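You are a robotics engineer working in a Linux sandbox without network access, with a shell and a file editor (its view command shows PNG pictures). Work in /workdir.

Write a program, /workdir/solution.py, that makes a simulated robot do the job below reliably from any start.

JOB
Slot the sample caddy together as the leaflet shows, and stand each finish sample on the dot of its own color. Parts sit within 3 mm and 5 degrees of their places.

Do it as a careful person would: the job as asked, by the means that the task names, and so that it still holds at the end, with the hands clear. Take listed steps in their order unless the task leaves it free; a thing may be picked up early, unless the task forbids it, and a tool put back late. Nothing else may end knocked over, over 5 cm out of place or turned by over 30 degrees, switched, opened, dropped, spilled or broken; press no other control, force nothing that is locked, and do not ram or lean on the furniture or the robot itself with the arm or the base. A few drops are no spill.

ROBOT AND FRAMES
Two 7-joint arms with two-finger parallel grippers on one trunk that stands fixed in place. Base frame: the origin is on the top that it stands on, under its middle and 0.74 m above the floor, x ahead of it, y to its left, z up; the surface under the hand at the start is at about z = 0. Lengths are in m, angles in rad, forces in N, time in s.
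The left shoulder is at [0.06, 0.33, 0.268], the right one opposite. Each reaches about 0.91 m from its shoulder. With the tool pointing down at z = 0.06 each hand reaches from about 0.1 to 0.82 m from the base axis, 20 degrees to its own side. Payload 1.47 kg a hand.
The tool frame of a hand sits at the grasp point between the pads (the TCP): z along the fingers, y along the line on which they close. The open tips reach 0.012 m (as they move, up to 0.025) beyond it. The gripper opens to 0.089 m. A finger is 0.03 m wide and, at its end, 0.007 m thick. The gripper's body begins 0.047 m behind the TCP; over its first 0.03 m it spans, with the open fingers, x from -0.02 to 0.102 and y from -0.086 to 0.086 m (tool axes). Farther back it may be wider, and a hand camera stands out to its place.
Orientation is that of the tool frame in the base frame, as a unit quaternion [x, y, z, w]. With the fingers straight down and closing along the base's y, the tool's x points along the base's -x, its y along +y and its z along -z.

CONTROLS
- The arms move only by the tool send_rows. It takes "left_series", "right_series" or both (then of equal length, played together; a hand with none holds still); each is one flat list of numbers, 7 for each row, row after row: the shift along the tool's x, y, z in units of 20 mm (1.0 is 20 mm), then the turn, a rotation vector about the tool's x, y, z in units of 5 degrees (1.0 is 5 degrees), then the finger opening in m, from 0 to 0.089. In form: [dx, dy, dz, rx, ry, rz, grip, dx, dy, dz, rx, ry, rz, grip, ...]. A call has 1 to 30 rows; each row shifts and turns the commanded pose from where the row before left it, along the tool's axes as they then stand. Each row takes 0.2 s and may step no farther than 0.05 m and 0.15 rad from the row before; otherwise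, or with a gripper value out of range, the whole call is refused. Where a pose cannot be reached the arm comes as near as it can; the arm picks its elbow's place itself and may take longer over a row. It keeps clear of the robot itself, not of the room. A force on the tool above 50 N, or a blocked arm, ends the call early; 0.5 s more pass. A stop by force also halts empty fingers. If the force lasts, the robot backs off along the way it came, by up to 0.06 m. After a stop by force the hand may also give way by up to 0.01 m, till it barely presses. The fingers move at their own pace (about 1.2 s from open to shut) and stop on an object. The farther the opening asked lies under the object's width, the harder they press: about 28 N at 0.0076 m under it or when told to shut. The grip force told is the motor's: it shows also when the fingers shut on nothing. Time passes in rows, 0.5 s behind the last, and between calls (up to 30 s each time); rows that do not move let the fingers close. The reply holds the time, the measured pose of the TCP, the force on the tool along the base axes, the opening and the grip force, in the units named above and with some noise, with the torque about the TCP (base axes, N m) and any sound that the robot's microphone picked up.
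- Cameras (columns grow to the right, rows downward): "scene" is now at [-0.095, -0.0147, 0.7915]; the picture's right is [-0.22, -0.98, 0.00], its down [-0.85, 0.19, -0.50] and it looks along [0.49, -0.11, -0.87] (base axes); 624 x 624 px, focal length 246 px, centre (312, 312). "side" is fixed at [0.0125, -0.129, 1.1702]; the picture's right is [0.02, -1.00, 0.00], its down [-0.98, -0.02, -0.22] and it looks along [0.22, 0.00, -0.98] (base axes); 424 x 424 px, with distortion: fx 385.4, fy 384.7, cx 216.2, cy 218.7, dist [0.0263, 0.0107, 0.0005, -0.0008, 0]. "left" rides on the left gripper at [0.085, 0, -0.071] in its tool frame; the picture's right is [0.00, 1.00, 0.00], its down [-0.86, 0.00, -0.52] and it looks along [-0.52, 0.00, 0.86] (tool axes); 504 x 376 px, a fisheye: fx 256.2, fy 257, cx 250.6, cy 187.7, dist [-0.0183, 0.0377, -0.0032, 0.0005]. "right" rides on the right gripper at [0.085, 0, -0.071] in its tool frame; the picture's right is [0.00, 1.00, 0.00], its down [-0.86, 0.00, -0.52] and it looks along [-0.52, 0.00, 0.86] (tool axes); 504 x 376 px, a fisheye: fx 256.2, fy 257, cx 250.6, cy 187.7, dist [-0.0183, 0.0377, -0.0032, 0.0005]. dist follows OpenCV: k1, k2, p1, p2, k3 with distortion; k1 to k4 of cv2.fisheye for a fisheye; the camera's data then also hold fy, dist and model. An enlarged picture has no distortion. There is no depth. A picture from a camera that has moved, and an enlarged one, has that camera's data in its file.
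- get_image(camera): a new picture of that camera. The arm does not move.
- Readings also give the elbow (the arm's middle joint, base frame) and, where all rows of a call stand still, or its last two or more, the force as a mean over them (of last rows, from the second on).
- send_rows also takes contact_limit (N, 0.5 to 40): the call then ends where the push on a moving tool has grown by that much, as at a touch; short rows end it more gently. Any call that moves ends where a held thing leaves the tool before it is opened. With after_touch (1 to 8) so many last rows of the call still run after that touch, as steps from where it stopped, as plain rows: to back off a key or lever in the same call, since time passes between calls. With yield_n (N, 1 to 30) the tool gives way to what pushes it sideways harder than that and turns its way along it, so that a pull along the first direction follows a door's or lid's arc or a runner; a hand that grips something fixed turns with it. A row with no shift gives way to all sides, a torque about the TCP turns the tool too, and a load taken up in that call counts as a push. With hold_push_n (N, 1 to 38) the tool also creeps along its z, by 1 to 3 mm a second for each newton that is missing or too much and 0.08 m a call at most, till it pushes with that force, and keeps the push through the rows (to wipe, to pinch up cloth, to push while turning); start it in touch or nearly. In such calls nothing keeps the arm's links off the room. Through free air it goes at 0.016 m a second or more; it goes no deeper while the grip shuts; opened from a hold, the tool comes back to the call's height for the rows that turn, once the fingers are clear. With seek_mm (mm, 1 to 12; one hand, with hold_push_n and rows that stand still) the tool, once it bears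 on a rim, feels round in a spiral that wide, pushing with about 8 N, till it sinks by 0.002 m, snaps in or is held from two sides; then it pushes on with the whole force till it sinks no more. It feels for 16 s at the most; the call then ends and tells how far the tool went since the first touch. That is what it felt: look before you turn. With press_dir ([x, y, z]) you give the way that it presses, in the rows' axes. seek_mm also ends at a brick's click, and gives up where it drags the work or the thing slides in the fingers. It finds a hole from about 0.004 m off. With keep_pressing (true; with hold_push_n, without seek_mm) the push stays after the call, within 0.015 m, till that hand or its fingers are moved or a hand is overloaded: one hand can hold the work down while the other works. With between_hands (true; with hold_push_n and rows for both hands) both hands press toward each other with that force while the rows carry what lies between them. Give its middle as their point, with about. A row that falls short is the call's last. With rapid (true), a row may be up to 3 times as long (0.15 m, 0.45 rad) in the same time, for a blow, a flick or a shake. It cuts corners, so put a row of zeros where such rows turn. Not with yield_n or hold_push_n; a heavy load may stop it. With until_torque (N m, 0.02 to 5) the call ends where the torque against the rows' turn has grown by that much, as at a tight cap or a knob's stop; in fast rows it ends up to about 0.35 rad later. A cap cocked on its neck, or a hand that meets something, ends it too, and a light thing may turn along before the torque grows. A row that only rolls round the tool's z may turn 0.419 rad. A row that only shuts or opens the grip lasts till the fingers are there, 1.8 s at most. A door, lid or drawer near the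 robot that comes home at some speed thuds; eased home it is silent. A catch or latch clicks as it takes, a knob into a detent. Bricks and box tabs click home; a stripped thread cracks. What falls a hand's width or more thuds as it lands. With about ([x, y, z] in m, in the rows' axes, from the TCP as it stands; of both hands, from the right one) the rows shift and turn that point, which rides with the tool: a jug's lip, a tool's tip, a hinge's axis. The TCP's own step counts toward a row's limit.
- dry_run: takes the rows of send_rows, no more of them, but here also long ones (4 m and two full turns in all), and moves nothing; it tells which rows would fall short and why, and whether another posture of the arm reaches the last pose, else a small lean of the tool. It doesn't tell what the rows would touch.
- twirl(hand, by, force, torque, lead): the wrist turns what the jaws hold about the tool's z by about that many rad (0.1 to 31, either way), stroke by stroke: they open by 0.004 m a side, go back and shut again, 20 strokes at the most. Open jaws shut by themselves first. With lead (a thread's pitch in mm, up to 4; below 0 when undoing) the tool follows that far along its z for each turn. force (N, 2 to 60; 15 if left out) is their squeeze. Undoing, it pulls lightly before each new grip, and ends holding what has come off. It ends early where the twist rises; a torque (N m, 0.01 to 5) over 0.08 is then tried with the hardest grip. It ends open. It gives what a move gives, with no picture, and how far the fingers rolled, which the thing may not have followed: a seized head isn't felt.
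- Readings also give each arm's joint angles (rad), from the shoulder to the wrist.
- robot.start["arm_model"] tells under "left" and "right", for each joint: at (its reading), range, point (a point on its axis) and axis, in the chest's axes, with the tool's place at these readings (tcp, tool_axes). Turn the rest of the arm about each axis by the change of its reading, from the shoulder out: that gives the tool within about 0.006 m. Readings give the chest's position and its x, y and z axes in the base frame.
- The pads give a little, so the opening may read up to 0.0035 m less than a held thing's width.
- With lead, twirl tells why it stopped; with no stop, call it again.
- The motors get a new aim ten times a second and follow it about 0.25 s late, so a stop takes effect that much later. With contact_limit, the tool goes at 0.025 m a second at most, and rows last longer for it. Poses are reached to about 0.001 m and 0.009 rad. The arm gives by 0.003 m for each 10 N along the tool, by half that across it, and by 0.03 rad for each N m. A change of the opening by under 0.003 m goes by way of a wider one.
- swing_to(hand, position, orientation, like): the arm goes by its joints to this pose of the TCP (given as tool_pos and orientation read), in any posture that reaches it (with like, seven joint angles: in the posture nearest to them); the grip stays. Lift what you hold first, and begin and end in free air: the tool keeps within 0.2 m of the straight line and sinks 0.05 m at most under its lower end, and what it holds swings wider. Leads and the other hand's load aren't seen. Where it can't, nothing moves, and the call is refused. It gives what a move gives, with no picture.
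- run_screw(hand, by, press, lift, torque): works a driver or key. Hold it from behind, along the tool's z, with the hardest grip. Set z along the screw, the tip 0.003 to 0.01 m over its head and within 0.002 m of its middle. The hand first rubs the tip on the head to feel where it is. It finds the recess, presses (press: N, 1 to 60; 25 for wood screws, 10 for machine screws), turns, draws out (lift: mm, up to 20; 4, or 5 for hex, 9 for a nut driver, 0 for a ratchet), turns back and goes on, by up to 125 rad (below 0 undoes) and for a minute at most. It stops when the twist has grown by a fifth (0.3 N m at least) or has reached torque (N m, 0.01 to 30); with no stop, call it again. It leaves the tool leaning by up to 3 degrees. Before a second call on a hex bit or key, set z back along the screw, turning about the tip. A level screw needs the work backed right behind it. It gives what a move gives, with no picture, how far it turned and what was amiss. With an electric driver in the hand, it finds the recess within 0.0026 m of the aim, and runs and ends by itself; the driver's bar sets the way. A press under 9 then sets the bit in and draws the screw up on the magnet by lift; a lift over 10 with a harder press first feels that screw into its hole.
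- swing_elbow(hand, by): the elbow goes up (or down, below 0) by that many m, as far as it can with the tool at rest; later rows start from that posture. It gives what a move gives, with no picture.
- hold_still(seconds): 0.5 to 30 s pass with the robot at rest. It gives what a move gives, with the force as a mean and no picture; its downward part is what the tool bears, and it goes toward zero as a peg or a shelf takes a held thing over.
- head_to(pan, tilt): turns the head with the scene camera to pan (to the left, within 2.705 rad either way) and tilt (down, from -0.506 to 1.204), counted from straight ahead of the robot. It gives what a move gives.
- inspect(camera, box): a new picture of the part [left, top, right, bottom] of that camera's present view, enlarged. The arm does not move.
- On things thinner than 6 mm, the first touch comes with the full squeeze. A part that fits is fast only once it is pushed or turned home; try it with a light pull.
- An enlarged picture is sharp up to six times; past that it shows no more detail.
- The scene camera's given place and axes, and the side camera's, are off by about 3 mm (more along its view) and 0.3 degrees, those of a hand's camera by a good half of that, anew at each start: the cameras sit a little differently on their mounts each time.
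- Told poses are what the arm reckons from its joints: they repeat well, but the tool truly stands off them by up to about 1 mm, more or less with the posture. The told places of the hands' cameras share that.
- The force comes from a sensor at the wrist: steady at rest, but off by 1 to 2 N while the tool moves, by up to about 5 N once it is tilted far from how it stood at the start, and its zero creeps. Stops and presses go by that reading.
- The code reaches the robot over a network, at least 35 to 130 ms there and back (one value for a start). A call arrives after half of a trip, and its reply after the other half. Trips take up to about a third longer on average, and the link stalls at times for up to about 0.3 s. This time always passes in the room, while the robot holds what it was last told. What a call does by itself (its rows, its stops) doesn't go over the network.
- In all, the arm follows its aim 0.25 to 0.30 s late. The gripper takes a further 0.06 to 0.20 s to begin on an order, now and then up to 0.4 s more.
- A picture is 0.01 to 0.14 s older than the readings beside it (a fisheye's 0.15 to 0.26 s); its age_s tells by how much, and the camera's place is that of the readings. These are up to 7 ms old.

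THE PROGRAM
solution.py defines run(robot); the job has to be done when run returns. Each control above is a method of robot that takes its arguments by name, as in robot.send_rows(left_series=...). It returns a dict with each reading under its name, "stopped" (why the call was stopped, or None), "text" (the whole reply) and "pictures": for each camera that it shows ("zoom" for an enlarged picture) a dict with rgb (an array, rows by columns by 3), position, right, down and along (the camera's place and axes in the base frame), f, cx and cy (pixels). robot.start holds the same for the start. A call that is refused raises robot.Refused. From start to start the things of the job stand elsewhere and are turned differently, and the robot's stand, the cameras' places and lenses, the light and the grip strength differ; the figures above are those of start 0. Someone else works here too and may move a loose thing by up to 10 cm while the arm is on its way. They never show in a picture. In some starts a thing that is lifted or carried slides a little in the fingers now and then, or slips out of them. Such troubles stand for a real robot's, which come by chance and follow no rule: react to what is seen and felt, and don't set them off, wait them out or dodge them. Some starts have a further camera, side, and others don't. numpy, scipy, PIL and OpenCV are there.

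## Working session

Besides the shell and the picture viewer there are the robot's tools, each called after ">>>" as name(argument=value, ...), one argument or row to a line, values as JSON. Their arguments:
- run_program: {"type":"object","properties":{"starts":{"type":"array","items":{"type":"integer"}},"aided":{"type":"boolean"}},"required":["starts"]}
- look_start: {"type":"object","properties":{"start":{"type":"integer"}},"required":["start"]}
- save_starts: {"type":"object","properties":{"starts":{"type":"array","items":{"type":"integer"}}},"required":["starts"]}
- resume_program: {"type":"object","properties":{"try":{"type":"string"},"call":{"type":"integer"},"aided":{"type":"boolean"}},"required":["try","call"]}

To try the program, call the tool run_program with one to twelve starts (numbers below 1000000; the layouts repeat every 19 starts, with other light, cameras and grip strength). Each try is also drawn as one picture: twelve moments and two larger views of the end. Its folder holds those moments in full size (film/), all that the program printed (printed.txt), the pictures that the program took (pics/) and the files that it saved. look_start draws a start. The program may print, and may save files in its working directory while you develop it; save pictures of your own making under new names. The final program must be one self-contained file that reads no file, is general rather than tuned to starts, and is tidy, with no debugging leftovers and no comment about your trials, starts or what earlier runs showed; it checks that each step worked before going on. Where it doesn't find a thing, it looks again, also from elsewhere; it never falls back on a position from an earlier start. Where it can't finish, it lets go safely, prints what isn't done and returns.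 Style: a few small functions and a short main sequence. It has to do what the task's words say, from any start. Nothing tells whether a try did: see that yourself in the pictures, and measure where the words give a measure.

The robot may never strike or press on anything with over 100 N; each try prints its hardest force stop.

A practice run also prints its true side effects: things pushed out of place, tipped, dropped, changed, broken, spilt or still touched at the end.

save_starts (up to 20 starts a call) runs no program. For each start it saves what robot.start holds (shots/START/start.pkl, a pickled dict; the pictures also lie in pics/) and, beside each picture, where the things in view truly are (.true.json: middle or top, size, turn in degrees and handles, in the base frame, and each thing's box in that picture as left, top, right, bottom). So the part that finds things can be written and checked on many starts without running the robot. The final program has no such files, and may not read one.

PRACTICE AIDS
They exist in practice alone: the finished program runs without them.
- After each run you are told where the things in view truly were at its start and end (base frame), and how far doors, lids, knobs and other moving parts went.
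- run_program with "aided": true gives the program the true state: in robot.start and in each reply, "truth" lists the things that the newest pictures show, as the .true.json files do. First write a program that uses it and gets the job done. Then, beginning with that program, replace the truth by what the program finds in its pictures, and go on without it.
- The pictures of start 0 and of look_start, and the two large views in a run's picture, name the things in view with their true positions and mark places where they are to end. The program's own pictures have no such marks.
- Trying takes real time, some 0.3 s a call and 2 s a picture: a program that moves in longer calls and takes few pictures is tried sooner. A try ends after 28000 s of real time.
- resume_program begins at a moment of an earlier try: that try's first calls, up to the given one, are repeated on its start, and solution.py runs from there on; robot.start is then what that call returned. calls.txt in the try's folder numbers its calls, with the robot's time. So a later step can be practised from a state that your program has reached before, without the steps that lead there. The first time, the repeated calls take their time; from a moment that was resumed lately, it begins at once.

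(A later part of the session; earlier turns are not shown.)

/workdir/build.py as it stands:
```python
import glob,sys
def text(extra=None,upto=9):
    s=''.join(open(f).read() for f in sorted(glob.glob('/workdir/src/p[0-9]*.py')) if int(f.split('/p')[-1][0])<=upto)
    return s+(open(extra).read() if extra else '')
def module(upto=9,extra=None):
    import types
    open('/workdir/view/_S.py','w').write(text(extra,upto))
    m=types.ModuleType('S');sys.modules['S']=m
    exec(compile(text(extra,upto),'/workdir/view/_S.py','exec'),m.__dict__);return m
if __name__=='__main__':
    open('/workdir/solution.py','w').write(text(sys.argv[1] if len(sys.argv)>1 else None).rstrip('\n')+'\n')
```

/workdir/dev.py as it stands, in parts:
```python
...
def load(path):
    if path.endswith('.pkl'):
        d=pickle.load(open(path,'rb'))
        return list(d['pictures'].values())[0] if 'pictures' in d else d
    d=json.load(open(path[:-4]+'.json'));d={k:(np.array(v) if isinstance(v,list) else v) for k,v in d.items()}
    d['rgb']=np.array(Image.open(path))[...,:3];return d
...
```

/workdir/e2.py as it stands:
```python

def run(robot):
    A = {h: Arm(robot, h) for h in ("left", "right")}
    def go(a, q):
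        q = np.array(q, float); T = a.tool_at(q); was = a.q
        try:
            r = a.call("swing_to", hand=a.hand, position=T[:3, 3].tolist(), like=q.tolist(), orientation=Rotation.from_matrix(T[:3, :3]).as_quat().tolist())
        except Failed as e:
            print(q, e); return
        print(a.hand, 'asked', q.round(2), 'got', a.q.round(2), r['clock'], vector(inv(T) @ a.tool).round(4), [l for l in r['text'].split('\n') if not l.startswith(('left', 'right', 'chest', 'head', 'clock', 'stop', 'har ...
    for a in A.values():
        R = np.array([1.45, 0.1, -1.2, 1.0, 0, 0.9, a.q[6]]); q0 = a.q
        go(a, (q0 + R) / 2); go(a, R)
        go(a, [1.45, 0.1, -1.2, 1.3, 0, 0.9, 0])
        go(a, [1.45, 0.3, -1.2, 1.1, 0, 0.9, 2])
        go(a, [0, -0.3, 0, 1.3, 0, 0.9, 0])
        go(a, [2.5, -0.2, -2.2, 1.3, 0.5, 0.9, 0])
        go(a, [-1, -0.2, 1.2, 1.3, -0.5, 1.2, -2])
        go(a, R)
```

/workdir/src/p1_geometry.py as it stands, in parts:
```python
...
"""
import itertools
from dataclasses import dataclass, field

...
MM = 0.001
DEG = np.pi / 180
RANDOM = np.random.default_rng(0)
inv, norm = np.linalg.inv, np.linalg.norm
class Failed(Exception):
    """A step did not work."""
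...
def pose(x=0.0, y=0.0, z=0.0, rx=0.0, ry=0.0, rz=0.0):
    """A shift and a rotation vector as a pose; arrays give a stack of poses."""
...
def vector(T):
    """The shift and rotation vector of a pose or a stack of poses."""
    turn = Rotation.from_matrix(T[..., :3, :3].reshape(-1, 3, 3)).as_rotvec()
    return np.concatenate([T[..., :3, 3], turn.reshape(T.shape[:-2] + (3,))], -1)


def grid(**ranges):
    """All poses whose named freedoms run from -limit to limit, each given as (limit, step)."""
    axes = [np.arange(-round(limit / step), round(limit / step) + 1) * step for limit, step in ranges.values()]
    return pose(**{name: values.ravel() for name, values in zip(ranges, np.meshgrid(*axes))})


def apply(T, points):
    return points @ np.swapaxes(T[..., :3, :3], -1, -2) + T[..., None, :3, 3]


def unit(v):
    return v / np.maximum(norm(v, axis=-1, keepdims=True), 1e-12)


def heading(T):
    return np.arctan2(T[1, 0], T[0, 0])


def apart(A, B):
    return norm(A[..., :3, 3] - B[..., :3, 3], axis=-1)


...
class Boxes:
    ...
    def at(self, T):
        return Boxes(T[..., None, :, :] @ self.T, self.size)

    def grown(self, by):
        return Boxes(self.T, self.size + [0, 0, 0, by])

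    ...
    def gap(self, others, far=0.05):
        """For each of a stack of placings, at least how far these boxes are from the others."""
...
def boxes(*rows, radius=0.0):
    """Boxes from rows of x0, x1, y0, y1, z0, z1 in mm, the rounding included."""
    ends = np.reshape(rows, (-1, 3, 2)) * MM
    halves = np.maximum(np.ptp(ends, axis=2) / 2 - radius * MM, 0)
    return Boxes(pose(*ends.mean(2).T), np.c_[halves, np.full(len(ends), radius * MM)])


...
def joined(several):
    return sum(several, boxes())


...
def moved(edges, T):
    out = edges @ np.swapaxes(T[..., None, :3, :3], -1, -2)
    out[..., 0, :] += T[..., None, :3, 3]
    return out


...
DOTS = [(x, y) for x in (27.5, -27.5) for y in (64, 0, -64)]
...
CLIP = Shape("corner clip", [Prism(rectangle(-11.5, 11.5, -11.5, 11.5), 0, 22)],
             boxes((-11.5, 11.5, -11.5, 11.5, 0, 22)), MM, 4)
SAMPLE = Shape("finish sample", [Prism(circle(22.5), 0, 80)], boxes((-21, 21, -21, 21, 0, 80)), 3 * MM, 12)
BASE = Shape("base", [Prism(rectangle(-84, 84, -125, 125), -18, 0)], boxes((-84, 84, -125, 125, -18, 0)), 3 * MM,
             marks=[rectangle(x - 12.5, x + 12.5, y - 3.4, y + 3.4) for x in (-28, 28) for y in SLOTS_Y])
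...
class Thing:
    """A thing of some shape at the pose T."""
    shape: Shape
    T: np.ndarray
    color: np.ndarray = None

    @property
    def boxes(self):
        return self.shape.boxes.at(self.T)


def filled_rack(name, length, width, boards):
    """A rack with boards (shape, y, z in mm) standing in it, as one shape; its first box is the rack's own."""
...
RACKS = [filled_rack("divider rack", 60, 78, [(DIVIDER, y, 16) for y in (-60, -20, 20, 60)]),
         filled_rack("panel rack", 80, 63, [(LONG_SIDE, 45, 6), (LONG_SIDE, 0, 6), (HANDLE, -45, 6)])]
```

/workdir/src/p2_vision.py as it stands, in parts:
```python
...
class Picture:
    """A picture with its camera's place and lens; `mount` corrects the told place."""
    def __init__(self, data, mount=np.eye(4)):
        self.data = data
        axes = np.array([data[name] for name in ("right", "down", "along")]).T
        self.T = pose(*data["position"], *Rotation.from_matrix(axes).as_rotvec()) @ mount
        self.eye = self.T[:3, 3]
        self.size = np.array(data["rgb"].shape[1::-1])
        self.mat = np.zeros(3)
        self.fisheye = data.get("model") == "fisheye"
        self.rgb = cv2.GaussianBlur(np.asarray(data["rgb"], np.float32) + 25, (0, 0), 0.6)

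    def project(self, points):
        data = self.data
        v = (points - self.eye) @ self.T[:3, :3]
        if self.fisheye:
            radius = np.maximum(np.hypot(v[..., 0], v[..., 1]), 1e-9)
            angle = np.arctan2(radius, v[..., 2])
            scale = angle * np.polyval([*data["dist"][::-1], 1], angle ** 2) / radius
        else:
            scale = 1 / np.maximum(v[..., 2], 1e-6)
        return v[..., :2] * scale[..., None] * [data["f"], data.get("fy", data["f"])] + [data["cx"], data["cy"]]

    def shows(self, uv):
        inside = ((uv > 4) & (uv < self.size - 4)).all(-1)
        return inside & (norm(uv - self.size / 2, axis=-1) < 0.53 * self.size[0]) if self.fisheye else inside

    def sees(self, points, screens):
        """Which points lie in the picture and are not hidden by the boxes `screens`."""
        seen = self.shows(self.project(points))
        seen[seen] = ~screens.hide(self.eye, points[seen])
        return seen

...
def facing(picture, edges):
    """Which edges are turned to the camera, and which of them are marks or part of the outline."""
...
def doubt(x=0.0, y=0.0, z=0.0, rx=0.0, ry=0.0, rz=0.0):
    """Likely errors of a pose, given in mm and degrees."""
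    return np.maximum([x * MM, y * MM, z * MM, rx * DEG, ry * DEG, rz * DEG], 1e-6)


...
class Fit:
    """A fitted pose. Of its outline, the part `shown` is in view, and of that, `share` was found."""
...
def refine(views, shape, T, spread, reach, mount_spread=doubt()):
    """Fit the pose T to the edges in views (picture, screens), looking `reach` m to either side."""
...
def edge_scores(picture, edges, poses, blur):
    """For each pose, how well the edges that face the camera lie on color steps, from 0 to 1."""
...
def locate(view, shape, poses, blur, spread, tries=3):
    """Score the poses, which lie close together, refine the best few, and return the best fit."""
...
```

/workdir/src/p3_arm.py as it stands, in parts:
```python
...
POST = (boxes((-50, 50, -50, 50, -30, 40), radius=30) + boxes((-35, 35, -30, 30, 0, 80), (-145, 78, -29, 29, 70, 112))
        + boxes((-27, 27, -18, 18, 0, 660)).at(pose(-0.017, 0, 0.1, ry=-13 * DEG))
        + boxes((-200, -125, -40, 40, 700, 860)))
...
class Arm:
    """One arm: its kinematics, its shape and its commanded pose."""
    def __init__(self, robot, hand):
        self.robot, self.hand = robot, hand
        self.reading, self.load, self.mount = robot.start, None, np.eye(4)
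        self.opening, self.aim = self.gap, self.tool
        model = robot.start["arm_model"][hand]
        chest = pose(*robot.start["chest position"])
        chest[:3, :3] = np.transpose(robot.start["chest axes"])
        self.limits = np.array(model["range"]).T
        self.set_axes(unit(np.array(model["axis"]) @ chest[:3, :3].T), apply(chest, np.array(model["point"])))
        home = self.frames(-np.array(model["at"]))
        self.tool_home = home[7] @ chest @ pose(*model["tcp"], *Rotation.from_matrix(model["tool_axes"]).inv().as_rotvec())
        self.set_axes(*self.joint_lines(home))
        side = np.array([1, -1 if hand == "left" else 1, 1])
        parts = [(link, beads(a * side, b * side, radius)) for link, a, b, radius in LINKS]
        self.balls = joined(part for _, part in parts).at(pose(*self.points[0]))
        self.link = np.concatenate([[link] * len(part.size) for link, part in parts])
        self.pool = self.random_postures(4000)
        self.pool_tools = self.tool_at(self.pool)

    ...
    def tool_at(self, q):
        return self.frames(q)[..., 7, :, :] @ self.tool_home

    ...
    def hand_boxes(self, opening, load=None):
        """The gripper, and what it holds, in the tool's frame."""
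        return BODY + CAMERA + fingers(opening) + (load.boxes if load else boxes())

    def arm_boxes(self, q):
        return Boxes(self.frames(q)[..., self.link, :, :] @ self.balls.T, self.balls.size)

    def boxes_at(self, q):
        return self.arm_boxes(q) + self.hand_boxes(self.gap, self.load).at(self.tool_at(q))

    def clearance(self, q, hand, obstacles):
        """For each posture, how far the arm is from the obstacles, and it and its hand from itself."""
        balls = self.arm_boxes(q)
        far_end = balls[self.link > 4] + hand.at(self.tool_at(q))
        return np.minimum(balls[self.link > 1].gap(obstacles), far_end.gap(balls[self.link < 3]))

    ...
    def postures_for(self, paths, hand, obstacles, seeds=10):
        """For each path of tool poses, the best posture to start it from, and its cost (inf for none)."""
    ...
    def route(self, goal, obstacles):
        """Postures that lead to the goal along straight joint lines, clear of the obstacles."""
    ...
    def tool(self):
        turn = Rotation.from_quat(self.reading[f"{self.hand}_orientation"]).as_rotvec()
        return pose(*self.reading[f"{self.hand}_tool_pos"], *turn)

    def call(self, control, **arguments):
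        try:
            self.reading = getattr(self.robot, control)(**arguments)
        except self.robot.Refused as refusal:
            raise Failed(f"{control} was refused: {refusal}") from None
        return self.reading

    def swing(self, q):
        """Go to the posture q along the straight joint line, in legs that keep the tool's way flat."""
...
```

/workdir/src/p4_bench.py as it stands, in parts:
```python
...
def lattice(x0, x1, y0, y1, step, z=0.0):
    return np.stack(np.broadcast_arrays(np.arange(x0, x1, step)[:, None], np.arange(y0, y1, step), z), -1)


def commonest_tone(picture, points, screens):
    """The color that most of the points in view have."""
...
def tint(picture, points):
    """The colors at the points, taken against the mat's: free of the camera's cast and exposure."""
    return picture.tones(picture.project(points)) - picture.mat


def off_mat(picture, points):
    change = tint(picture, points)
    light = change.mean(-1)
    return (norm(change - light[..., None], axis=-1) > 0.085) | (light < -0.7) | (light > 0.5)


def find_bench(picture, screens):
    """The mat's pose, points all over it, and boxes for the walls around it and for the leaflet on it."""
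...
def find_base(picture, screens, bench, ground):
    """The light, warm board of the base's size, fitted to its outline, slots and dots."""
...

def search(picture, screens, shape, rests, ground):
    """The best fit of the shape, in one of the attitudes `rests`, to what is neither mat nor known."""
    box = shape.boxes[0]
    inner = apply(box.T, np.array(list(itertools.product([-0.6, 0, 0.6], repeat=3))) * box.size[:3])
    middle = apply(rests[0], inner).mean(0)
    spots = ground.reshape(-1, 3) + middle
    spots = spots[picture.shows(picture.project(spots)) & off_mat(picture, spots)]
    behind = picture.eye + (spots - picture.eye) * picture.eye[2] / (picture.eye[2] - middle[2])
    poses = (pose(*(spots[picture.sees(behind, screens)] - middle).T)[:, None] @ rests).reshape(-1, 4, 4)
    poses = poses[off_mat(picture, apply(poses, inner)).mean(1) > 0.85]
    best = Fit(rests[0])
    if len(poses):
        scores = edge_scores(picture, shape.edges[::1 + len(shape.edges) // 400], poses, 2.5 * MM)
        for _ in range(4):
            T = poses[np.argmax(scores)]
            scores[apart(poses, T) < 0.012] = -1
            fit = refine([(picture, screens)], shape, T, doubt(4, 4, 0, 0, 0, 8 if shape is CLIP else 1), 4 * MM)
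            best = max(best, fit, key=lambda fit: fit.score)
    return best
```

```bash
cd /workdir && cat runs/005_start12/calls.txt | head -40; cat runs/005_start12/printed.txt | cut -c1-400 | head -40; ls runs/005_start12; python3 -c "
import pickle;o=pickle.load(open('runs/009_start5/out.pkl','rb'));print(o['start'].keys());print(o['start']['text'][:600] if 'text' in o['start'] else '')"
```

```text
1 5.0 s swing_to
2 7.4 s swing_to
3 8.3 s send_rows
4 8.3 s get_image
5 8.6 s inspect
6 11.0 s send_rows
7 11.1 s get_image
8 11.3 s inspect
9 14.4 s send_rows
10 15.3 s send_rows
11 15.4 s inspect
12 16.7 s send_rows
13 16.8 s inspect
14 18.2 s send_rows
15 18.3 s inspect
16 19.7 s send_rows
17 19.8 s inspect
18 21.4 s send_rows
19 21.5 s inspect
20 24.5 s send_rows
21 25.7 s send_rows
22 25.8 s get_image
23 28.4 s send_rows
24 29.8 s send_rows
25 29.9 s get_image
26 31.3 s send_rows
27 32.9 s send_rows
28 34.5 s send_rows
29 34.6 s get_image
30 34.8 s inspect
31 35.1 s inspect
32 36.7 s send_rows
33 38.4 s send_rows
34 40.2 s send_rows
35 41.4 s send_rows
36 42.9 s send_rows
37 44.9 s send_rows
38 45.9 s send_rows
39 46.0 s get_image
40 48.5 s send_rows
swing left 5.0 [0.3302 0.2602 0.3004] err [0.2 0.2 0.4] [0.1  0.03 0.07] F [0.0, -0.2, -0.1] [-0.01, 0.02, -0.01] gap 0.0888 0.0  []
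swing right 7.4 [ 0.3294 -0.0498  0.2394] err [-0.6  0.2 -0.6] [ 0.   -0.11 -0.11] F [0.0, 0.2, 0.1] [-0.03, 0.0, 0.01] gap 0.0888 0.1  []
move right 8.3 [ 0.3298 -0.0498  0.2399] err [-0.2  0.2 -0.1] [ 0.11 -0.23  0.  ] F [0.1, 0.4, 0.2] [-0.06, 0.01, 0.0] gap 0.0888 0.1  []
move right 11.0 [ 0.3298 -0.0498  0.2398] err [-0.2  0.2 -0.2] [ 0.11 -0.23  0.  ] F [-0.1, 0.4, -0.1] [-0.05, -0.02, 0.01] gap 0.0063 0.0  []
move right 14.4 [ 0.3298 -0.0495  0.2397] err [-0.2  0.5 -0.3] [ 0.   -0.16 -0.08] F [-0.4, 0.4, -0.1] [-0.07, -0.05, 0.01] gap 0.0063 0.0  []
move right 15.3 [ 0.3299 -0.0495  0.2397] err [-0.1  0.5 -0.3] [ 0.   -0.16 -0.  ] F [-0.1, 0.2, -0.4] [-0.04, -0.02, 0.0] gap 0.0063 0.0  []
move right 16.7 [ 0.3299 -0.0495  0.2397] err [-0.1  0.5 -0.3] [ 0.   -0.16 -0.  ] F [0.1, 0.3, -0.1] [-0.06, 0.02, 0.01] gap 0.0237 0.0  []
move right 18.2 [ 0.3299 -0.0495  0.2396] err [-0.1  0.5 -0.4] [ 0.   -0.16 -0.  ] F [0.1, 0.1, -0.2] [-0.02, 0.02, 0.01] gap 0.0444 0.1  []
move right 19.7 [ 0.3299 -0.0495  0.2396] err [-0.1  0.5 -0.4] [ 0.   -0.16 -0.  ] F [-0.1, 0.1, -0.3] [-0.02, -0.01, 0.01] gap 0.0597 0.0  []
move right 21.4 [ 0.3299 -0.0495  0.2396] err [-0.1  0.5 -0.4] [ 0.   -0.16 -0.  ] F [-0.1, -0.1, -0.1] [0.0, -0.01, 0.01] gap 0.0885 0.0  []
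move right 24.5 [ 0.3331 -0.1751  0.2206] err [ 0.1 -0.1  0.6] [ 0.1  -0.23  0.04] F [-0.3, 0.0, -0.2] [0.0, -0.04, 0.0] gap 0.0237 0.0  []
move right 25.7 [ 0.3328 -0.1747  0.1058] err [-0.2  0.3 -0.2] [ 0.    0.   -0.19] F [-0.1, -0.1, 0.1] [0.01, -0.01, 0.01] gap 0.0237 0.0  []
move right 28.4 [ 0.3331 -0.1752  0.0609] err [ 0.1 -0.2 -0.1] [ 0.11 -0.12 -0.19] F [-0.2, 0.4, 0.0] [-0.06, -0.03, 0.01] gap 0.0237 0.1  []
move right 29.8 [ 0.333  -0.1753  0.0607] err [ 0.  -0.3 -0.3] [-0.01 -0.11 -0.19] F [-0.1, 0.3, 0.1] [-0.05, -0.02, 0.01] gap 0.006 22.8  []
move right 31.3 [ 0.3331 -0.1752  0.0912] err [ 0.1 -0.2  0.2] [-0.01 -0.11 -0.19] F [-0.5, 0.3, -0.5] [-0.05, -0.07, 0.0] gap 0.006 22.2  []
move right 32.9 [ 0.3327 -0.1747  0.2604] err [-0.3  0.3  0.4] [-0.01 -0.11 -0.19] F [-0.3, 0.0, -0.3] [0.0, -0.05, 0.0] gap 0.006 22.3  []
move right 34.5 [ 0.3298 -0.0492  0.2401] err [-0.2  0.8  0.1] [0.11 0.11 0.  ] F [-0.1, 0.5, -0.2] [-0.07, 0.0, 0.01] gap 0.006 21.9  []
move right 36.7 [ 0.333  -0.1754  0.2604] err [ 0.  -0.4  0.4] [0.13 0.34 0.16] F [0.0, -0.2, -0.9] [0.02, 0.0, 0.0] gap 0.006 22.0  []
move right 38.4 [ 0.3334 -0.1749  0.0914] err [0.4 0.1 0.4] [0.01 0.23 0.16] F [0.0, 0.3, -0.4] [-0.05, 0.01, 0.01] gap 0.006 22.4  []
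move right 40.2 [ 0.3333 -0.1749  0.0616] err [0.3 0.1 0.6] [-0.01 -0.23  0.16] F [-0.4, -0.2, -0.3] [0.02, -0.06, 0.01] gap 0.006 21.7  []
move right 41.4 [ 0.3333 -0.1749  0.0615] err [0.3 0.1 0.5] [-0.01 -0.23  0.16] F [-0.1, 0.1, 0.1] [-0.01, -0.02, 0.01] gap 0.024 0.0  []
move right 42.9 [ 0.3328 -0.1755  0.2205] err [-0.2 -0.5  0.5] [ 0.1  -0.35  0.04] F [-0.6, 0.2, -0.1] [-0.02, -0.1, 0.01] gap 0.024 0.0  []
move right 44.9 [ 0.3232 -0.265   0.2205] err [0.2 0.  0.5] [-0.01 -0.23  0.16] F [-0.3, 0.3, -0.2] [-0.05, -0.03, 0.0] gap 0.024 0.0  []
move right 45.9 [ 0.3233 -0.2646  0.182 ] err [0.3 0.4 1. ] [0.01 0.11 0.16] F [0.1, 0.2, -0.1] [-0.02, 0.02, 0.0] gap 0.024 0.0  []
move right 48.5 [ 0.3238 -0.2645  0.1389] err [0.8 0.5 0.9] [0.01 0.11 0.16] F [-0.3, 0.2, 0.2] [-0.04, -0.04, 0.0] gap 0.024 0.0  []
move right 49.9 [ 0.3237 -0.2645  0.1388] err [0.7 0.5 0.8] [0.01 0.11 0.16] F [-0.2, -0.1, 0.0] [-0.04, 0.0, 0.01] gap 0.006 22.4  []
move right 52.2 [ 0.3237 -0.2648  0.1689] err [0.7 0.2 0.9] [0.01 0.11 0.16] F [-0.4, 0.0, -0.8] [0.0, -0.06, 0.01] gap 0.006 22.1  []
move right 53.4 [ 0.3227 -0.2654  0.2605] err [-0.3 -0.4  0.5] [0.01 0.11 0.16] F [0.0, 0.4, -1.1] [-0.06, -0.01, 0.0] gap 0.006 21.9  []
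move right 56.1 [ 0.3306 -0.0511  0.241 ] err [ 0.6 -1.1  1. ] [ 0.11  0.23 -0.11] F [-0.3, 0.1, -1.0] [-0.01, -0.05, 0.0] gap 0.006 22.5  []
move right 59.4 [ 0.3239 -0.2645  0.2613] err [0.9 0.5 1.3] [ 0.    0.   -0.07] F [-0.3, 0.0, -0.9] [0.0, -0.05, 0.0] gap 0.006 22.4  []
move right 60.6 [ 0.3235 -0.2646  0.169 ] err [0.5 0.4 1. ] [ 0.11 -0.01 -0.07] F [-0.6, -0.2, -1.1] [0.02, -0.08, 0.01] gap 0.006 22.2  []
move right 63.3 [ 0.3231 -0.2645  0.139 ] err [0.1 0.5 1. ] [ 0.    0.   -0.07] F [0.0, 0.0, -0.3] [-0.02, -0.01, 0.01] gap 0.006 22.3  []
move right 64.5 [ 0.323  -0.2644  0.1379] err [ 0.   0.6 -0.1] [ 0.    0.   -0.07] F [0.0, 0.2, 0.1] [-0.03, 0.0, 0.01] gap 0.024 0.1  []
move right 65.7 [ 0.3227 -0.2654  0.2197] err [-0.3 -0.4 -0.3] [-0.01 -0.11 -0.07] F [0.0, 0.1, 0.0] [-0.03, -0.01, -0.01] gap 0.024 0.0  []
move right 67.5 [ 0.2493 -0.0998  0.22  ] err [-0.7  0.2  0. ] [0.   0.   0.29] F [0.0, -0.1, -0.1] [0.01, 0.0, 0.0] gap 0.0447 0.0  []
move right 68.9 [ 0.172  -0.0894  0.1001] err [ 0.  -0.4  0.1] [-0.25 -0.06  0.18] F [-0.1, 0.1, -0.5] [0.0, -0.01, 0.01] gap 0.0447 0.0  []
move right 72.0 [ 0.1722 -0.0887  0.0378] err [ 0.2  0.3 -0.2] [-0.14 -0.08  0.18] F [-0.2, 0.3, 0.0] [-0.06, -0.02, 0.01] gap 0.0447 0.1  []
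move right 73.5 [ 0.1722 -0.0888  0.0378] err [ 0.2  0.2 -0.2] [-0.14 -0.08  0.18] F [-0.2, 0.2, -0.2] [-0.04, -0.02, 0.01] gap 0.0228 22.9  []
move right 74.6 [ 0.1719 -0.0895  0.1   ] err [-0.1 -0.5  0. ] [-0.14 -0.08  0.29] F [-0.1, 0.2, -0.4] [-0.05, -0.03, 0.0] gap 0.0228 23.2  []
move right 76.3 [ 0.2505 -0.1006  0.2199] err [ 0.5 -0.6 -0.1] [-0.22  0.05  0.18] F [-0.2, 0.1, -0.3] [-0.02, -0.01, 0.01] gap 0.0228 23.2  []
calls.txt
clip_held_right.pkl
clip_held_right.png
clip_zoom.pkl
clip_zoom.png
div2_zoom.pkl
div2_zoom.png
div_grip_left.pkl
div_grip_left.png
div_held_left.pkl
div_held_left.png
div_pre_left.pkl
div_pre_left.png
div_zoom.pkl
div_zoom.png
film
film.png
front0.006_zoom.pkl
front0.006_zoom.png
front0.024_zoom.pkl
front0.024_zoom.png
front0.045_zoom.pkl
front0.045_zoom.png
front0.06_zoom.pkl
front0.06_zoom.png
front0.089_zoom.pkl
front0.089_zoom.png
handle2_zoom.pkl
handle2_zoom.png
handle_grip_right.pkl
handle_grip_right.png
handle_held_right.pkl
handle_held_right.png
handle_pre_right.pkl
handle_pre_right.png
handle_zoom.pkl
handle_zoom.png
long2_zoom.pkl
long2_zoom.png
long_grip_right.pkl
long_grip_right.png
long_held_right.pkl
long_held_right.png
long_pre_right.pkl
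long_pre_right.png
long_zoom.pkl
long_zoom.png
obs_right.pkl
obs_right.png
pics
printed.txt
side0.006_left.pkl
side0.006_left.png
side0.006_zoom.pkl
side0.006_zoom.png
side0.089_left.pkl
side0.089_left.png
side0.089_zoom.pkl
side0.089_zoom.png
solution.py
dict_keys(['stopped', 'text', 'clock', 'left_tool_pos', 'left_orientation', 'left_ft_force', 'left_moment', 'left_finger_gap', 'left_finger_force', 'left_joint angles', 'left_elbow', 'right_tool_pos', 'right_orientation', 'right_ft_force', 'right_moment', 'right_finger_gap', 'right_finger_force', 'right_joint angles', 'right_elbow', 'chest position', 'chest axes', 'head pan, tilt', 'truth', 'pictures', 'arm_model'])
clock: 0.0
left_tool_pos: [0.3461, 0.1827, 0.3346]
left_orientation: [-0.001, 1.0, 0.0, 0.0]
left_ft_force: [0.0, 0.0, 0.0]
left_moment: [0.0, 0.0, 0.0]
left_finger_gap: 0.0889
left_finger_force: 0.1
left_joint angles: [1.079, -0.604, -0.436, 2.22, -0.243, 1.484, -2.407]
left_elbow: [0.0189, 0.4529, 0.5361]
right_tool_pos: [0.4591, -0.1687, 0.2732]
right_orientation: [0.0, 1.0, -0.002, -0.001]
right_ft_force: [0.0, 0.0, 0.0]
right_moment: [0.0, 0.0, 0.0]
right_finger_gap: 0.0889
right_finger_force: 0.1
right_joint angles: [1.848, -0.595, -1.19, 2.044, -0.562, 1.382, -2.293]
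right_elbow: [0.147
```

```bash
cd /workdir && ls runs/009_start5/pics | head; cat runs/009_start5/pics/*right.json | head -c 900; echo; cat > src/p5_cell.py <<'E'


# ---------------------------------------------------------------- the work place and what is known of it

REST = np.array([1.45, 0.1, -1.2, 1.0, 0.0, 0.9])
HOVER = 0.17
DOWN = pose(ry=np.pi)
RESTS = {SAMPLE: pose()[None], CLIP: pose(rz=np.arange(0, 90, 15) * DEG)}


def floor(height):
    return boxes((-2000, 2000, -2000, 2000, -500, height / MM))


class Cell:
    """The two arms, the room around them, the caddy and the loose things on the bench."""

    def __init__(self, robot):
        self.robot = robot
        self.arms = [Arm(robot, hand) for hand in ("left", "right")]
        self.out = list(self.arms)
        self.walls, self.ground = boxes(), lattice(0, 0.5, -0.35, 0.35, 0.004)
        self.caddy, self.racks, self.loose = [], {}, []

    def things(self, but=None):
        return joined([thing.boxes for thing in self.caddy + self.loose if thing is not but] + list(self.racks.values()))

    def other(self, arm):
        return self.arms[arm is self.arms[0]]

    def room(self, arm, parked=True):
        """What the arm has to keep clear of, apart from the bench and the things on it."""
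        other = self.other(arm)
        return self.walls + POST + other.boxes_at(np.r_[REST, other.q[6]] if parked else other.q)

    # moving about

    def go(self, arm, q, height=HOVER - 0.025):
        for posture in arm.route(q, self.room(arm, parked=False) + floor(height)):
            arm.swing(posture)

    def park(self, arm, **height):
        if arm in self.out:
            self.go(arm, np.r_[REST, arm.q[6]], **height)
            self.out.remove(arm)

    def travel(self, arm, q):
        self.park(self.other(arm))
        self.out = [arm]
        self.go(arm, q)

    # looking

    def picture(self, data, mount=np.eye(4)):
        picture = Picture(data, mount)
        picture.screens = self.walls + POST + joined(arm.boxes_at(arm.q, loaded=False) for arm in self.arms)
        picture.mat = commonest_tone(picture, self.ground[::5, ::5], picture.screens + self.things())
        return picture

    def look(self, arm):
        arm.call("hold_still", seconds=0.5)
        return self.picture(self.robot.get_image(camera=arm.hand)["pictures"][arm.hand], arm.mount)

    def view(self, picture, but=None):
        return picture, picture.screens + self.things(but)

    def find_room(self):
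        """Find the bench and its walls, take the arms out of the way, and look again for all of it and the base."""
        picture = self.picture(self.robot.start["pictures"]["scene"])
        self.bench, self.ground, self.walls = find_bench(picture, picture.screens)
        for arm in self.arms:
            self.park(arm, height=min(0.24, arm.tool[2, 3] - 0.04))
        self.walls = boxes()
        picture = self.picture(self.robot.get_image(camera="scene")["pictures"]["scene"])
        self.bench, self.ground, self.walls = find_bench(picture, picture.screens)
        base = find_base(picture, picture.screens, self.bench, self.ground)
        if base.score < 0.4:
            raise Failed("the base is not in view")
        self.caddy = [Thing(BASE, base.T)]

    def calibrate(self, arm):
        """Look at the base from all sides: that tells its pose and how the hand camera sits on its mount."""
        base, pictures = self.caddy[0], []
        above = base.T @ pose(z=0.24, rz=np.arange(8) * np.pi / 4) @ DOWN
        q, cost = arm.postures_for(above[:, None], arm.hand_boxes(arm.gap), self.room(arm))
        if np.isinf(cost.min()):
            raise Failed(f"the {arm.hand} hand cannot get over the base")
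        for roll in np.linspace(-2.4, 2.4, 4) * np.sign(-arm.q[6] or 1):
            self.travel(arm, np.r_[q[cost.argmin(), :6], roll])
            pictures.append(self.look(arm))
        views = [self.view(picture, but=base) for picture in pictures]
        base.T = locate(views[0], BASE, base.T @ grid(x=(0.012, 0.003), y=(0.012, 0.003)), 2 * MM, doubt(5, 5, 0, 0, 0, 1)).T
        fit = refine(views, BASE, base.T, doubt(5, 5, 0, 0, 0, 1), 4 * MM, doubt(2, 2, 2, 0.2, 0.2, 0.2))
        if fit.score < 0.7:
            raise Failed(f"the {arm.hand} hand camera does not see the base")
        base.T, arm.mount = fit.T, fit.mount
        for picture in pictures:
            picture.shift(arm.mount)
        return pictures

    def find_racks(self, pictures):
        """Look for the racks that are not known yet; the boards in them become loose things."""
        for shape, boards in RACKS:
            if shape not in self.racks:
                rests = pose(rz=heading(self.bench) + np.arange(4) * np.pi / 2)
                fit = max((search(*self.view(picture), shape, rests, self.ground) for picture in pictures),
                          key=lambda fit: fit.share * fit.shown)
                if fit.share * fit.shown > 0.5:
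                    T = refine([self.view(picture) for picture in pictures], shape, fit.T, doubt(2, 2, 0, 0, 0, 1), 2 * MM).T
                    self.racks[shape] = shape.boxes[:1].at(T)
                    self.loose += [Thing(board.shape, T @ board.T) for board in boards]

    def scan(self, picture):
        """Bring the list of samples and clips up to date with a picture."""
        self.loose = [thing for thing in self.loose if not is_gone(*self.view(picture, but=thing), thing)]
        near = self.ground[norm(self.ground - picture.eye, axis=-1) < 0.6]
        for shape, rests in RESTS.items():
            while True:
                fit = search(picture, picture.screens + self.things().grown(3 * MM), shape, rests, near)
                if fit.share < 0.65 or fit.shown < 0.7:
                    break
                self.loose.append(Thing(shape, fit.T, disc_color(picture, fit.T @ pose(z=shape.top))))

    def in_sight(self, picture, screens, spots):
        """Which spots of the bench are near enough and wholly in view, with room for a thing on them."""
        seen = norm(spots - picture.eye, axis=1) < 0.55
        for offset in ((0, 0, 0.02), (0, 0, 0.08), (0.02, 0, 0), (-0.02, 0, 0), (0, 0.02, 0), (0, -0.02, 0)):
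            seen[seen] = picture.sees(spots[seen] + offset, screens)
        return seen

    def best_lookout(self, spots):
        """The arm and the posture whose camera sees the most of the spots."""
        options = []
        for arm in self.arms:
            hand, obstacles = arm.hand_boxes(arm.gap), self.room(arm) + floor(HOVER + 0.03)
            q = RANDOM.permutation(arm.pool[arm.pool_tools[:, 2, 3] < 0.42])[:250]
            q = q[np.minimum(arm.clearance(q, hand, obstacles), hand.at(arm.tool_at(q)).gap(obstacles)) > 0.035]
            for posture in q:
                count = self.in_sight(arm.sight(posture), obstacles[:-1] + self.things() + arm.boxes_at(posture), spots).sum()
                options.append((count / (6 + norm(posture - arm.q) + 3 * (arm not in self.out)), arm, posture))
        return max(options, key=lambda option: option[0])[1:]

    def survey(self, done, pictures=()):
        """Look over the bench from one place after another until `done` is true."""
        spots = self.ground[7:-7:5, 7:-7:5].reshape(-1, 3)
        pictures, unseen = list(pictures), spots
        for _ in range(30):
            if done():
                return
            if not pictures:
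                arm, posture = self.best_lookout(unseen)
                self.travel(arm, posture)
                pictures = [self.look(arm)]
            picture = pictures.pop()
            self.find_racks([picture])
            self.scan(picture)
            seen = self.in_sight(*self.view(picture), unseen)
            unseen = unseen[~seen] if seen.any() and not seen.all() else spots
        raise Failed("not all parts are found")
E
python3 - <<'E'
import re
p='/workdir/src/p2_vision.py';s=open(p).read()
s=s.replace('''        self.T = pose(*data["position"], *Rotation.from_matrix(axes).as_rotvec()) @ mount
        self.eye = self.T[:3, 3]
        self.size = np.array(data["rgb"].shape[1::-1])
        self.mat = np.zeros(3)
''','''        self.T = pose(*data["position"], *Rotation.from_matrix(axes).as_rotvec()) @ mount
        self.size = np.array(data["rgb"].shape[1::-1])
        self.mat, self.screens = np.zeros(3), boxes()
''').replace('''    def project(self, points):
        data = self.data''','''    @property
    def eye(self):
        return self.T[:3, 3]

    def project(self, points):
        data = self.data''')
open(p,'w').write(s)
p='/workdir/src/p5_cell.py';s=open(p).read()
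s=s.replace("picture.shift(arm.mount)","picture.T = picture.T @ arm.mount")
open(p,'w').write(s)
p='/workdir/src/p1_geometry.py';s=open(p).read()
s=s.replace("import itertools\n","import copy\nimport itertools\n")
open(p,'w').write(s)
p='/workdir/src/p3_arm.py';s=open(p).read()
s=s.replace('''        self.opening, self.aim = self.gap, self.tool
''','''        self.opening, self.aim = self.gap, self.tool
        self.lens = Picture(robot.start["pictures"][hand])
        self.camera = inv(self.tool) @ self.lens.T
''').replace('''    def boxes_at(self, q):
        return self.arm_boxes(q) + self.hand_boxes(self.gap, self.load).at(self.tool_at(q))
''','''    def boxes_at(self, q, loaded=True):
        return self.arm_boxes(q) + self.hand_boxes(self.gap, self.load if loaded else None).at(self.tool_at(q))

    def sight(self, q):
        """A stand-in for the picture that the hand camera would take in the posture q."""
        picture = copy.copy(self.lens)
        picture.T = self.tool_at(q) @ self.camera
        return picture
''')
open(p,'w').write(s)
p='/workdir/src/p4_bench.py';s=open(p).read()
i=s.index('def search(')
s=s[:i]+'''def disc_color(picture, T):
    """The color of a level disc: a dot, or the top of a sample."""
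    points = lattice(-0.01, 0.011, -0.01, 0.011, 0.004).reshape(-1, 3)
    return np.median(tint(picture, apply(T, points)), 0)


def core(shape, scale):
    """Points about the shape's first box, at that share of its half sizes."""
    box = shape.boxes[0]
    return apply(box.T, np.array(list(itertools.product([-scale, 0, scale], repeat=3))) * box.size[:3])


def is_gone(picture, screens, thing):
    """Whether the picture shows mat where the thing should be."""
    points = apply(thing.T, core(thing.shape, 0.5))
    return np.mean(picture.sees(points, screens) & ~off_mat(picture, points)) > 0.7


def stands_out(picture, screens, shape, T):
    """Whether there is mostly mat around a thing at T, as far as known things do not hide it."""
    edges = moved(shape.edges, T)
    middle = apply(T, core(shape, 0))[0]
    outline = edges[facing(picture, edges)[1], 0]
    ring = outline + unit(outline - middle) * 0.012
    ring = ring[picture.sees(on_bench(picture, ring), screens)]
    return np.sum(~off_mat(picture, ring)) >= 0.45 * len(ring)


def on_bench(picture, points):
    """Where the rays to the points meet the bench."""
    return picture.eye + (points - picture.eye) * picture.eye[2] / (picture.eye[2] - points[:, 2:])


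def search(picture, screens, shape, rests, ground):
    """The best fit of the shape, in one of the attitudes `rests`, to what is neither mat nor known."""
    inner = core(shape, 0.6)
    middle = apply(rests[0], inner).mean(0)
    spots = ground.reshape(-1, 3) + middle
    spots = spots[picture.shows(picture.project(spots)) & off_mat(picture, spots)]
    poses = (pose(*(spots[picture.sees(on_bench(picture, spots), screens)] - middle).T)[:, None] @ rests).reshape(-1, 4, 4)
    poses = poses[off_mat(picture, apply(poses, inner)).mean(1) > 0.85]
    best = Fit(rests[0])
    if len(poses):
        scores = edge_scores(picture, shape.edges[::1 + len(shape.edges) // 400], poses, 2.5 * MM)
        for _ in range(4):
            T = poses[np.argmax(scores)]
            scores[apart(poses, T) < 0.012] = -1
            fit = refine([(picture, screens)], shape, T, doubt(4, 4, 0, 0, 0, 8 if shape is CLIP else 1), 4 * MM)
            if fit.score > best.score and stands_out(picture, screens, shape, fit.T):
                best = fit
    return best
'''
open(p,'w').write(s)
E
cat > log.py <<'E'


# ---- development logging
import time, pickle
np.set_printoptions(suppress=True, precision=2, linewidth=220)
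K6 = np.array([1e3] * 3 + [180 / np.pi] * 3)
NCALL = [0]
LOG = []
TRUTH = {}
def say(*a):
    LOG.append(f"{time.process_time():.0f} #{NCALL[0]} " + " ".join(str(x) for x in a))
    open("log.txt", "a").write(LOG[-1] + "\n")
class Spy:
    def __init__(s, robot): s.robot, s.start, s.Refused = robot, robot.start, robot.Refused
    def __getattr__(s, name):
        def f(**k):
            r = getattr(s.robot, name)(**k); NCALL[0] += 1
            for t in r.get("truth") or []: TRUTH[t["name"], tuple(t["centre"])] = t
            if name in ("send_rows", "swing_to"):
                h = k.get("hand") or ("left" if "left_series" in k else "right")
                extra = [l for l in r["text"].split("\n") if not l.startswith(("left_", "right_", "clock", "chest", "head", "truth"))]
                say("   ", name, h, r["clock"], np.array(r[h + "_tool_pos"]) * 1e3, "F", r[h + "_ft_force"], "gap", r[h + "_finger_gap"], r[h + "_finger_force"],
                    {a: b for a, b in k.items() if not a.endswith("series") and a not in ("hand", "position", "orientation", "like")} or "", r["stopped"] or "", " | ".join(extra)[:300])
            elif name == "get_image": say("    picture", k["camera"])
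            return r
        return f
def wrap(owner, name, show):
    old = owner[name] if isinstance(owner, dict) else getattr(owner, name)
    def new(*a, **k):
        try: out = old(*a, **k)
        except Failed as e:
            say(name, "FAILED", e); raise
        m = show(out, *a, **k)
        if m is not None: say(name, m)
        return out
    if isinstance(owner, dict): owner[name] = new
    else: setattr(owner, name, new)
def fitstr(f): return f"{vector(f.T) * K6} share {f.share:.2f} shown {f.shown:.2f}"
wrap(globals(), "search", lambda f, p, s, shape, *a: f"{shape.name} {fitstr(f)}" if f.share > 0.3 else None)
wrap(globals(), "is_gone", lambda g, p, s, t: f"{t.shape.name} {t.T[:3, 3] * 1e3}" if g else None)
wrap(Cell, "calibrate", lambda o, c, a: f"{a.hand} base {vector(c.caddy[0].T) * K6} mount {vector(a.mount) * K6}")
E
cat log.py > e2.py; cat >> e2.py <<'E'
def run(robot):
    cell = Cell(Spy(robot))
    cell.find_room()
    pictures = [p for arm in cell.arms for p in cell.calibrate(arm)]
    cell.find_racks(pictures)
    dots = [np.median([disc_color(p, cell.caddy[0].T @ pose(x * MM, y * MM)) for p in pictures], 0) for x, y in DOTS]
    count = lambda s: sum(t.shape is s for t in cell.loose)
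    try:
        cell.survey(lambda: len(cell.racks) == 2 and count(SAMPLE) >= 6 and count(CLIP) >= 4, pictures)
    except Failed as e: print(e)
    print("calls", NCALL, "cpu", time.process_time())
    for t in cell.loose: print(t.shape.name, (vector(t.T) * K6)[[0, 1, 5]], t.color)
    print(np.array(dots))
E
python3 build.py e2.py && python3 -c "import solution"
```

```text
000_left.json
000_left.png
000_right.json
000_right.png
000_scene.json
000_scene.png
000_side.json
000_side.png
003_scene.json
003_scene.png
{"position": [0.3736, -0.1687, 0.3424], "right": [0.0004, 1.0, -0.004], "down": [0.8573, 0.0017, 0.5148], "along": [0.5149, -0.0036, -0.8573], "f": 256.2, "cx": 250.6, "cy": 187.7, "fy": 257.0, "dist": [-0.0183, 0.0377, -0.0032, 0.0005], "model": "fisheye", "age_s": 0.196}{"position": [0.2784, -0.0109, 0.2875], "right": [-0.305, 0.9524, 0.0004], "down": [0.8142, 0.2606, 0.5187], "along": [0.4939, 0.1585, -0.8549], "f": 256.2, "cx": 250.6, "cy": 187.7, "fy": 257.0, "dist": [-0.0183, 0.0377, -0.0032, 0.0005], "model": "fisheye", "age_s": 0.201}{"position": [0.3202, 0.0908, 0.2871], "right": [0.8857, 0.4643, -0.0013], "down": [0.3979, -0.7577, 0.5172], "along": [0.2391, -0.4586, -0.8559], "f": 256.2, "cx": 250.6, "cy": 187.7, "fy": 257.0, "dist": [-0.0183, 0.0377, -0.0032, 0.0005], "model": "fisheye", "age_s": 0.185}{"position": [0.4356, 0.0522, 0.2871], "right": [0.4358, -0.9001, 0.0013], 
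```

>>> run_program(
  starts=[14,2],
  aided=true,
)

```text
start 14: the program crashed; ended at 47 s after 33 calls; force stops 0; side effects: none; picture: runs/010_start14/film.png
truly, at the start (base frame, m): short divider middle [0.322, 0.048, 0.036], turned -6.0 degrees; short divider middle [0.326, 0.087, 0.036], turned -6.0 degrees; short divider middle [0.33, 0.127, 0.036], turned -6.0 degrees; short divider middle [0.334, 0.167, 0.036], turned -6.0 degrees; long side middle [0.283, -0.325, 0.031], turned -6.0 degrees; long side middle [0.278, -0.37, 0.031], turned -6.0 degrees; handle panel middle [0.273, -0.415, 0.069], turned -6.0 degrees; corner clip middle [0.231, -0.521, 0.011], turned 122.0 degrees; corner clip middle [0.043, -0.152, 0.011], turned -146.0 degrees; corner clip middle [-0.046, -0.45, 0.011], turned -1.0 degrees; white finish sample middle [0.183, -0.643, 0.04], turned 30.0 degrees; yellow finish sample middle [0.209, 0.188, 0.04], turned -44.0 degrees; red finish sample middle [0.112, -0.097, 0.04], turned 145.0 degrees; grey finish sample middle [0.283, 0.283, 0.04], turned -112.0 degrees; brown finish sample middle [0.454, -0.102, 0.04], turned -13.0 degrees; black finish sample middle [0.46, 0.262, 0.04], turned 112.0 degrees
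truly, at the end (base frame, m): short divider middle [0.322, 0.048, 0.036], turned -6.0 degrees; short divider middle [0.326, 0.087, 0.036], turned -6.0 degrees; short divider middle [0.33, 0.127, 0.036], turned -6.0 degrees; short divider middle [0.334, 0.167, 0.036], turned -6.0 degrees; long side middle [0.283, -0.325, 0.031], turned -6.0 degrees; long side middle [0.278, -0.37, 0.031], turned -6.0 degrees; handle panel middle [0.273, -0.415, 0.069], turned -6.0 degrees; corner clip middle [0.039, -0.515, 0.011], turned -13.0 degrees; corner clip middle [0.231, -0.521, 0.011], turned 122.0 degrees; corner clip middle [0.043, -0.152, 0.011], turned -146.0 degrees; corner clip middle [-0.046, -0.45, 0.011], turned -1.0 degrees; white finish sample middle [0.183, -0.643, 0.04], turned 30.0 degrees; yellow finish sample middle [0.209, 0.188, 0.04], turned -44.0 degrees; red finish sample middle [0.112, -0.097, 0.04], turned 145.0 degrees; grey finish sample middle [0.283, 0.283, 0.04], turned -112.0 degrees; brown finish sample middle [0.454, -0.102, 0.04], turned -13.0 degrees
Traceback (most recent call last):
  File "solution.py", line 988, in run
    cell.survey(lambda: len(cell.racks) == 2 and count(SAMPLE) >= 6 and count(CLIP) >= 4, pictures)
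    ~~~~~~~~~~~^^^^^^^^^^^^^^^^^^^^^^^^^^^^^^^^^^^^^^^^^^^^^^^^^^^^^^^^^^^^^^^^^^^^^^^^^^^^^^^^^^^^
  File "solution.py", line 930, in survey
    arm, posture = self.best_lookout(unseen)
                   ~~~~~~~~~~~~~~~~~^^^^^^^^
  File "solution.py", line 920, in best_lookout
    return max(options, key=lambda option: option[0])[1:]
           ~~~^^^^^^^^^^^^^^^^^^^^^^^^^^^^^^^^^^^^^^^
ValueError: max() iterable argument is empty

start 2: the program crashed; ended at 53 s after 34 calls; force stops 0; side effects: none; picture: runs/010_start2/film.png
truly, at the start (base frame, m): short divider middle [0.372, 0.398, 0.036], turned -6.0 degrees; short divider middle [0.376, 0.437, 0.036], turned -6.0 degrees; short divider middle [0.38, 0.477, 0.036], turned -6.0 degrees; short divider middle [0.384, 0.517, 0.036], turned -6.0 degrees; long side middle [0.333, 0.025, 0.031], turned -6.0 degrees; long side middle [0.328, -0.02, 0.031], turned -6.0 degrees; handle panel middle [0.323, -0.065, 0.069], turned -6.0 degrees; corner clip middle [0.205, 0.106, 0.011], turned -94.0 degrees; corner clip middle [0.302, -0.113, 0.011], turned 159.0 degrees; corner clip middle [0.088, 0.004, 0.011], turned -12.0 degrees; corner clip middle [0.176, 0.048, 0.011], turned -173.0 degrees; white finish sample middle [0.431, -0.247, 0.04], turned 158.0 degrees; yellow finish sample middle [0.553, 0.617, 0.04], turned 113.0 degrees; red finish sample middle [0.493, 0.154, 0.04], turned -17.0 degrees; grey finish sample middle [0.389, 0.653, 0.04], turned 125.0 degrees; brown finish sample middle [0.519, 0.478, 0.04], turned -168.0 degrees
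truly, at the end (base frame, m): short divider middle [0.372, 0.398, 0.036], turned -6.0 degrees; short divider middle [0.376, 0.437, 0.036], turned -6.0 degrees; short divider middle [0.38, 0.477, 0.036], turned -6.0 degrees; short divider middle [0.384, 0.517, 0.036], turned -6.0 degrees; long side middle [0.333, 0.025, 0.031], turned -6.0 degrees; long side middle [0.328, -0.02, 0.031], turned -6.0 degrees; handle panel middle [0.323, -0.065, 0.069], turned -6.0 degrees; corner clip middle [0.205, 0.106, 0.011], turned -94.0 degrees; corner clip middle [0.302, -0.113, 0.011], turned 159.0 degrees; corner clip middle [0.088, 0.004, 0.011], turned -12.0 degrees; corner clip middle [0.176, 0.048, 0.011], turned -173.0 degrees; white finish sample middle [0.431, -0.247, 0.04], turned 158.0 degrees; yellow finish sample middle [0.553, 0.617, 0.04], turned 113.0 degrees; red finish sample middle [0.493, 0.154, 0.04], turned -17.0 degrees; grey finish sample middle [0.389, 0.653, 0.04], turned 125.0 degrees; brown finish sample middle [0.519, 0.478, 0.04], turned -168.0 degrees
Traceback (most recent call last):
  File "solution.py", line 988, in run
    cell.survey(lambda: len(cell.racks) == 2 and count(SAMPLE) >= 6 and count(CLIP) >= 4, pictures)
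    ~~~~~~~~~~~^^^^^^^^^^^^^^^^^^^^^^^^^^^^^^^^^^^^^^^^^^^^^^^^^^^^^^^^^^^^^^^^^^^^^^^^^^^^^^^^^^^^
  File "solution.py", line 930, in survey
    arm, posture = self.best_lookout(unseen)
                   ~~~~~~~~~~~~~~~~~^^^^^^^^
  File "solution.py", line 920, in best_lookout
    return max(options, key=lambda option: option[0])[1:]
           ~~~^^^^^^^^^^^^^^^^^^^^^^^^^^^^^^^^^^^^^^^
ValueError: max() iterable argument is empty
```

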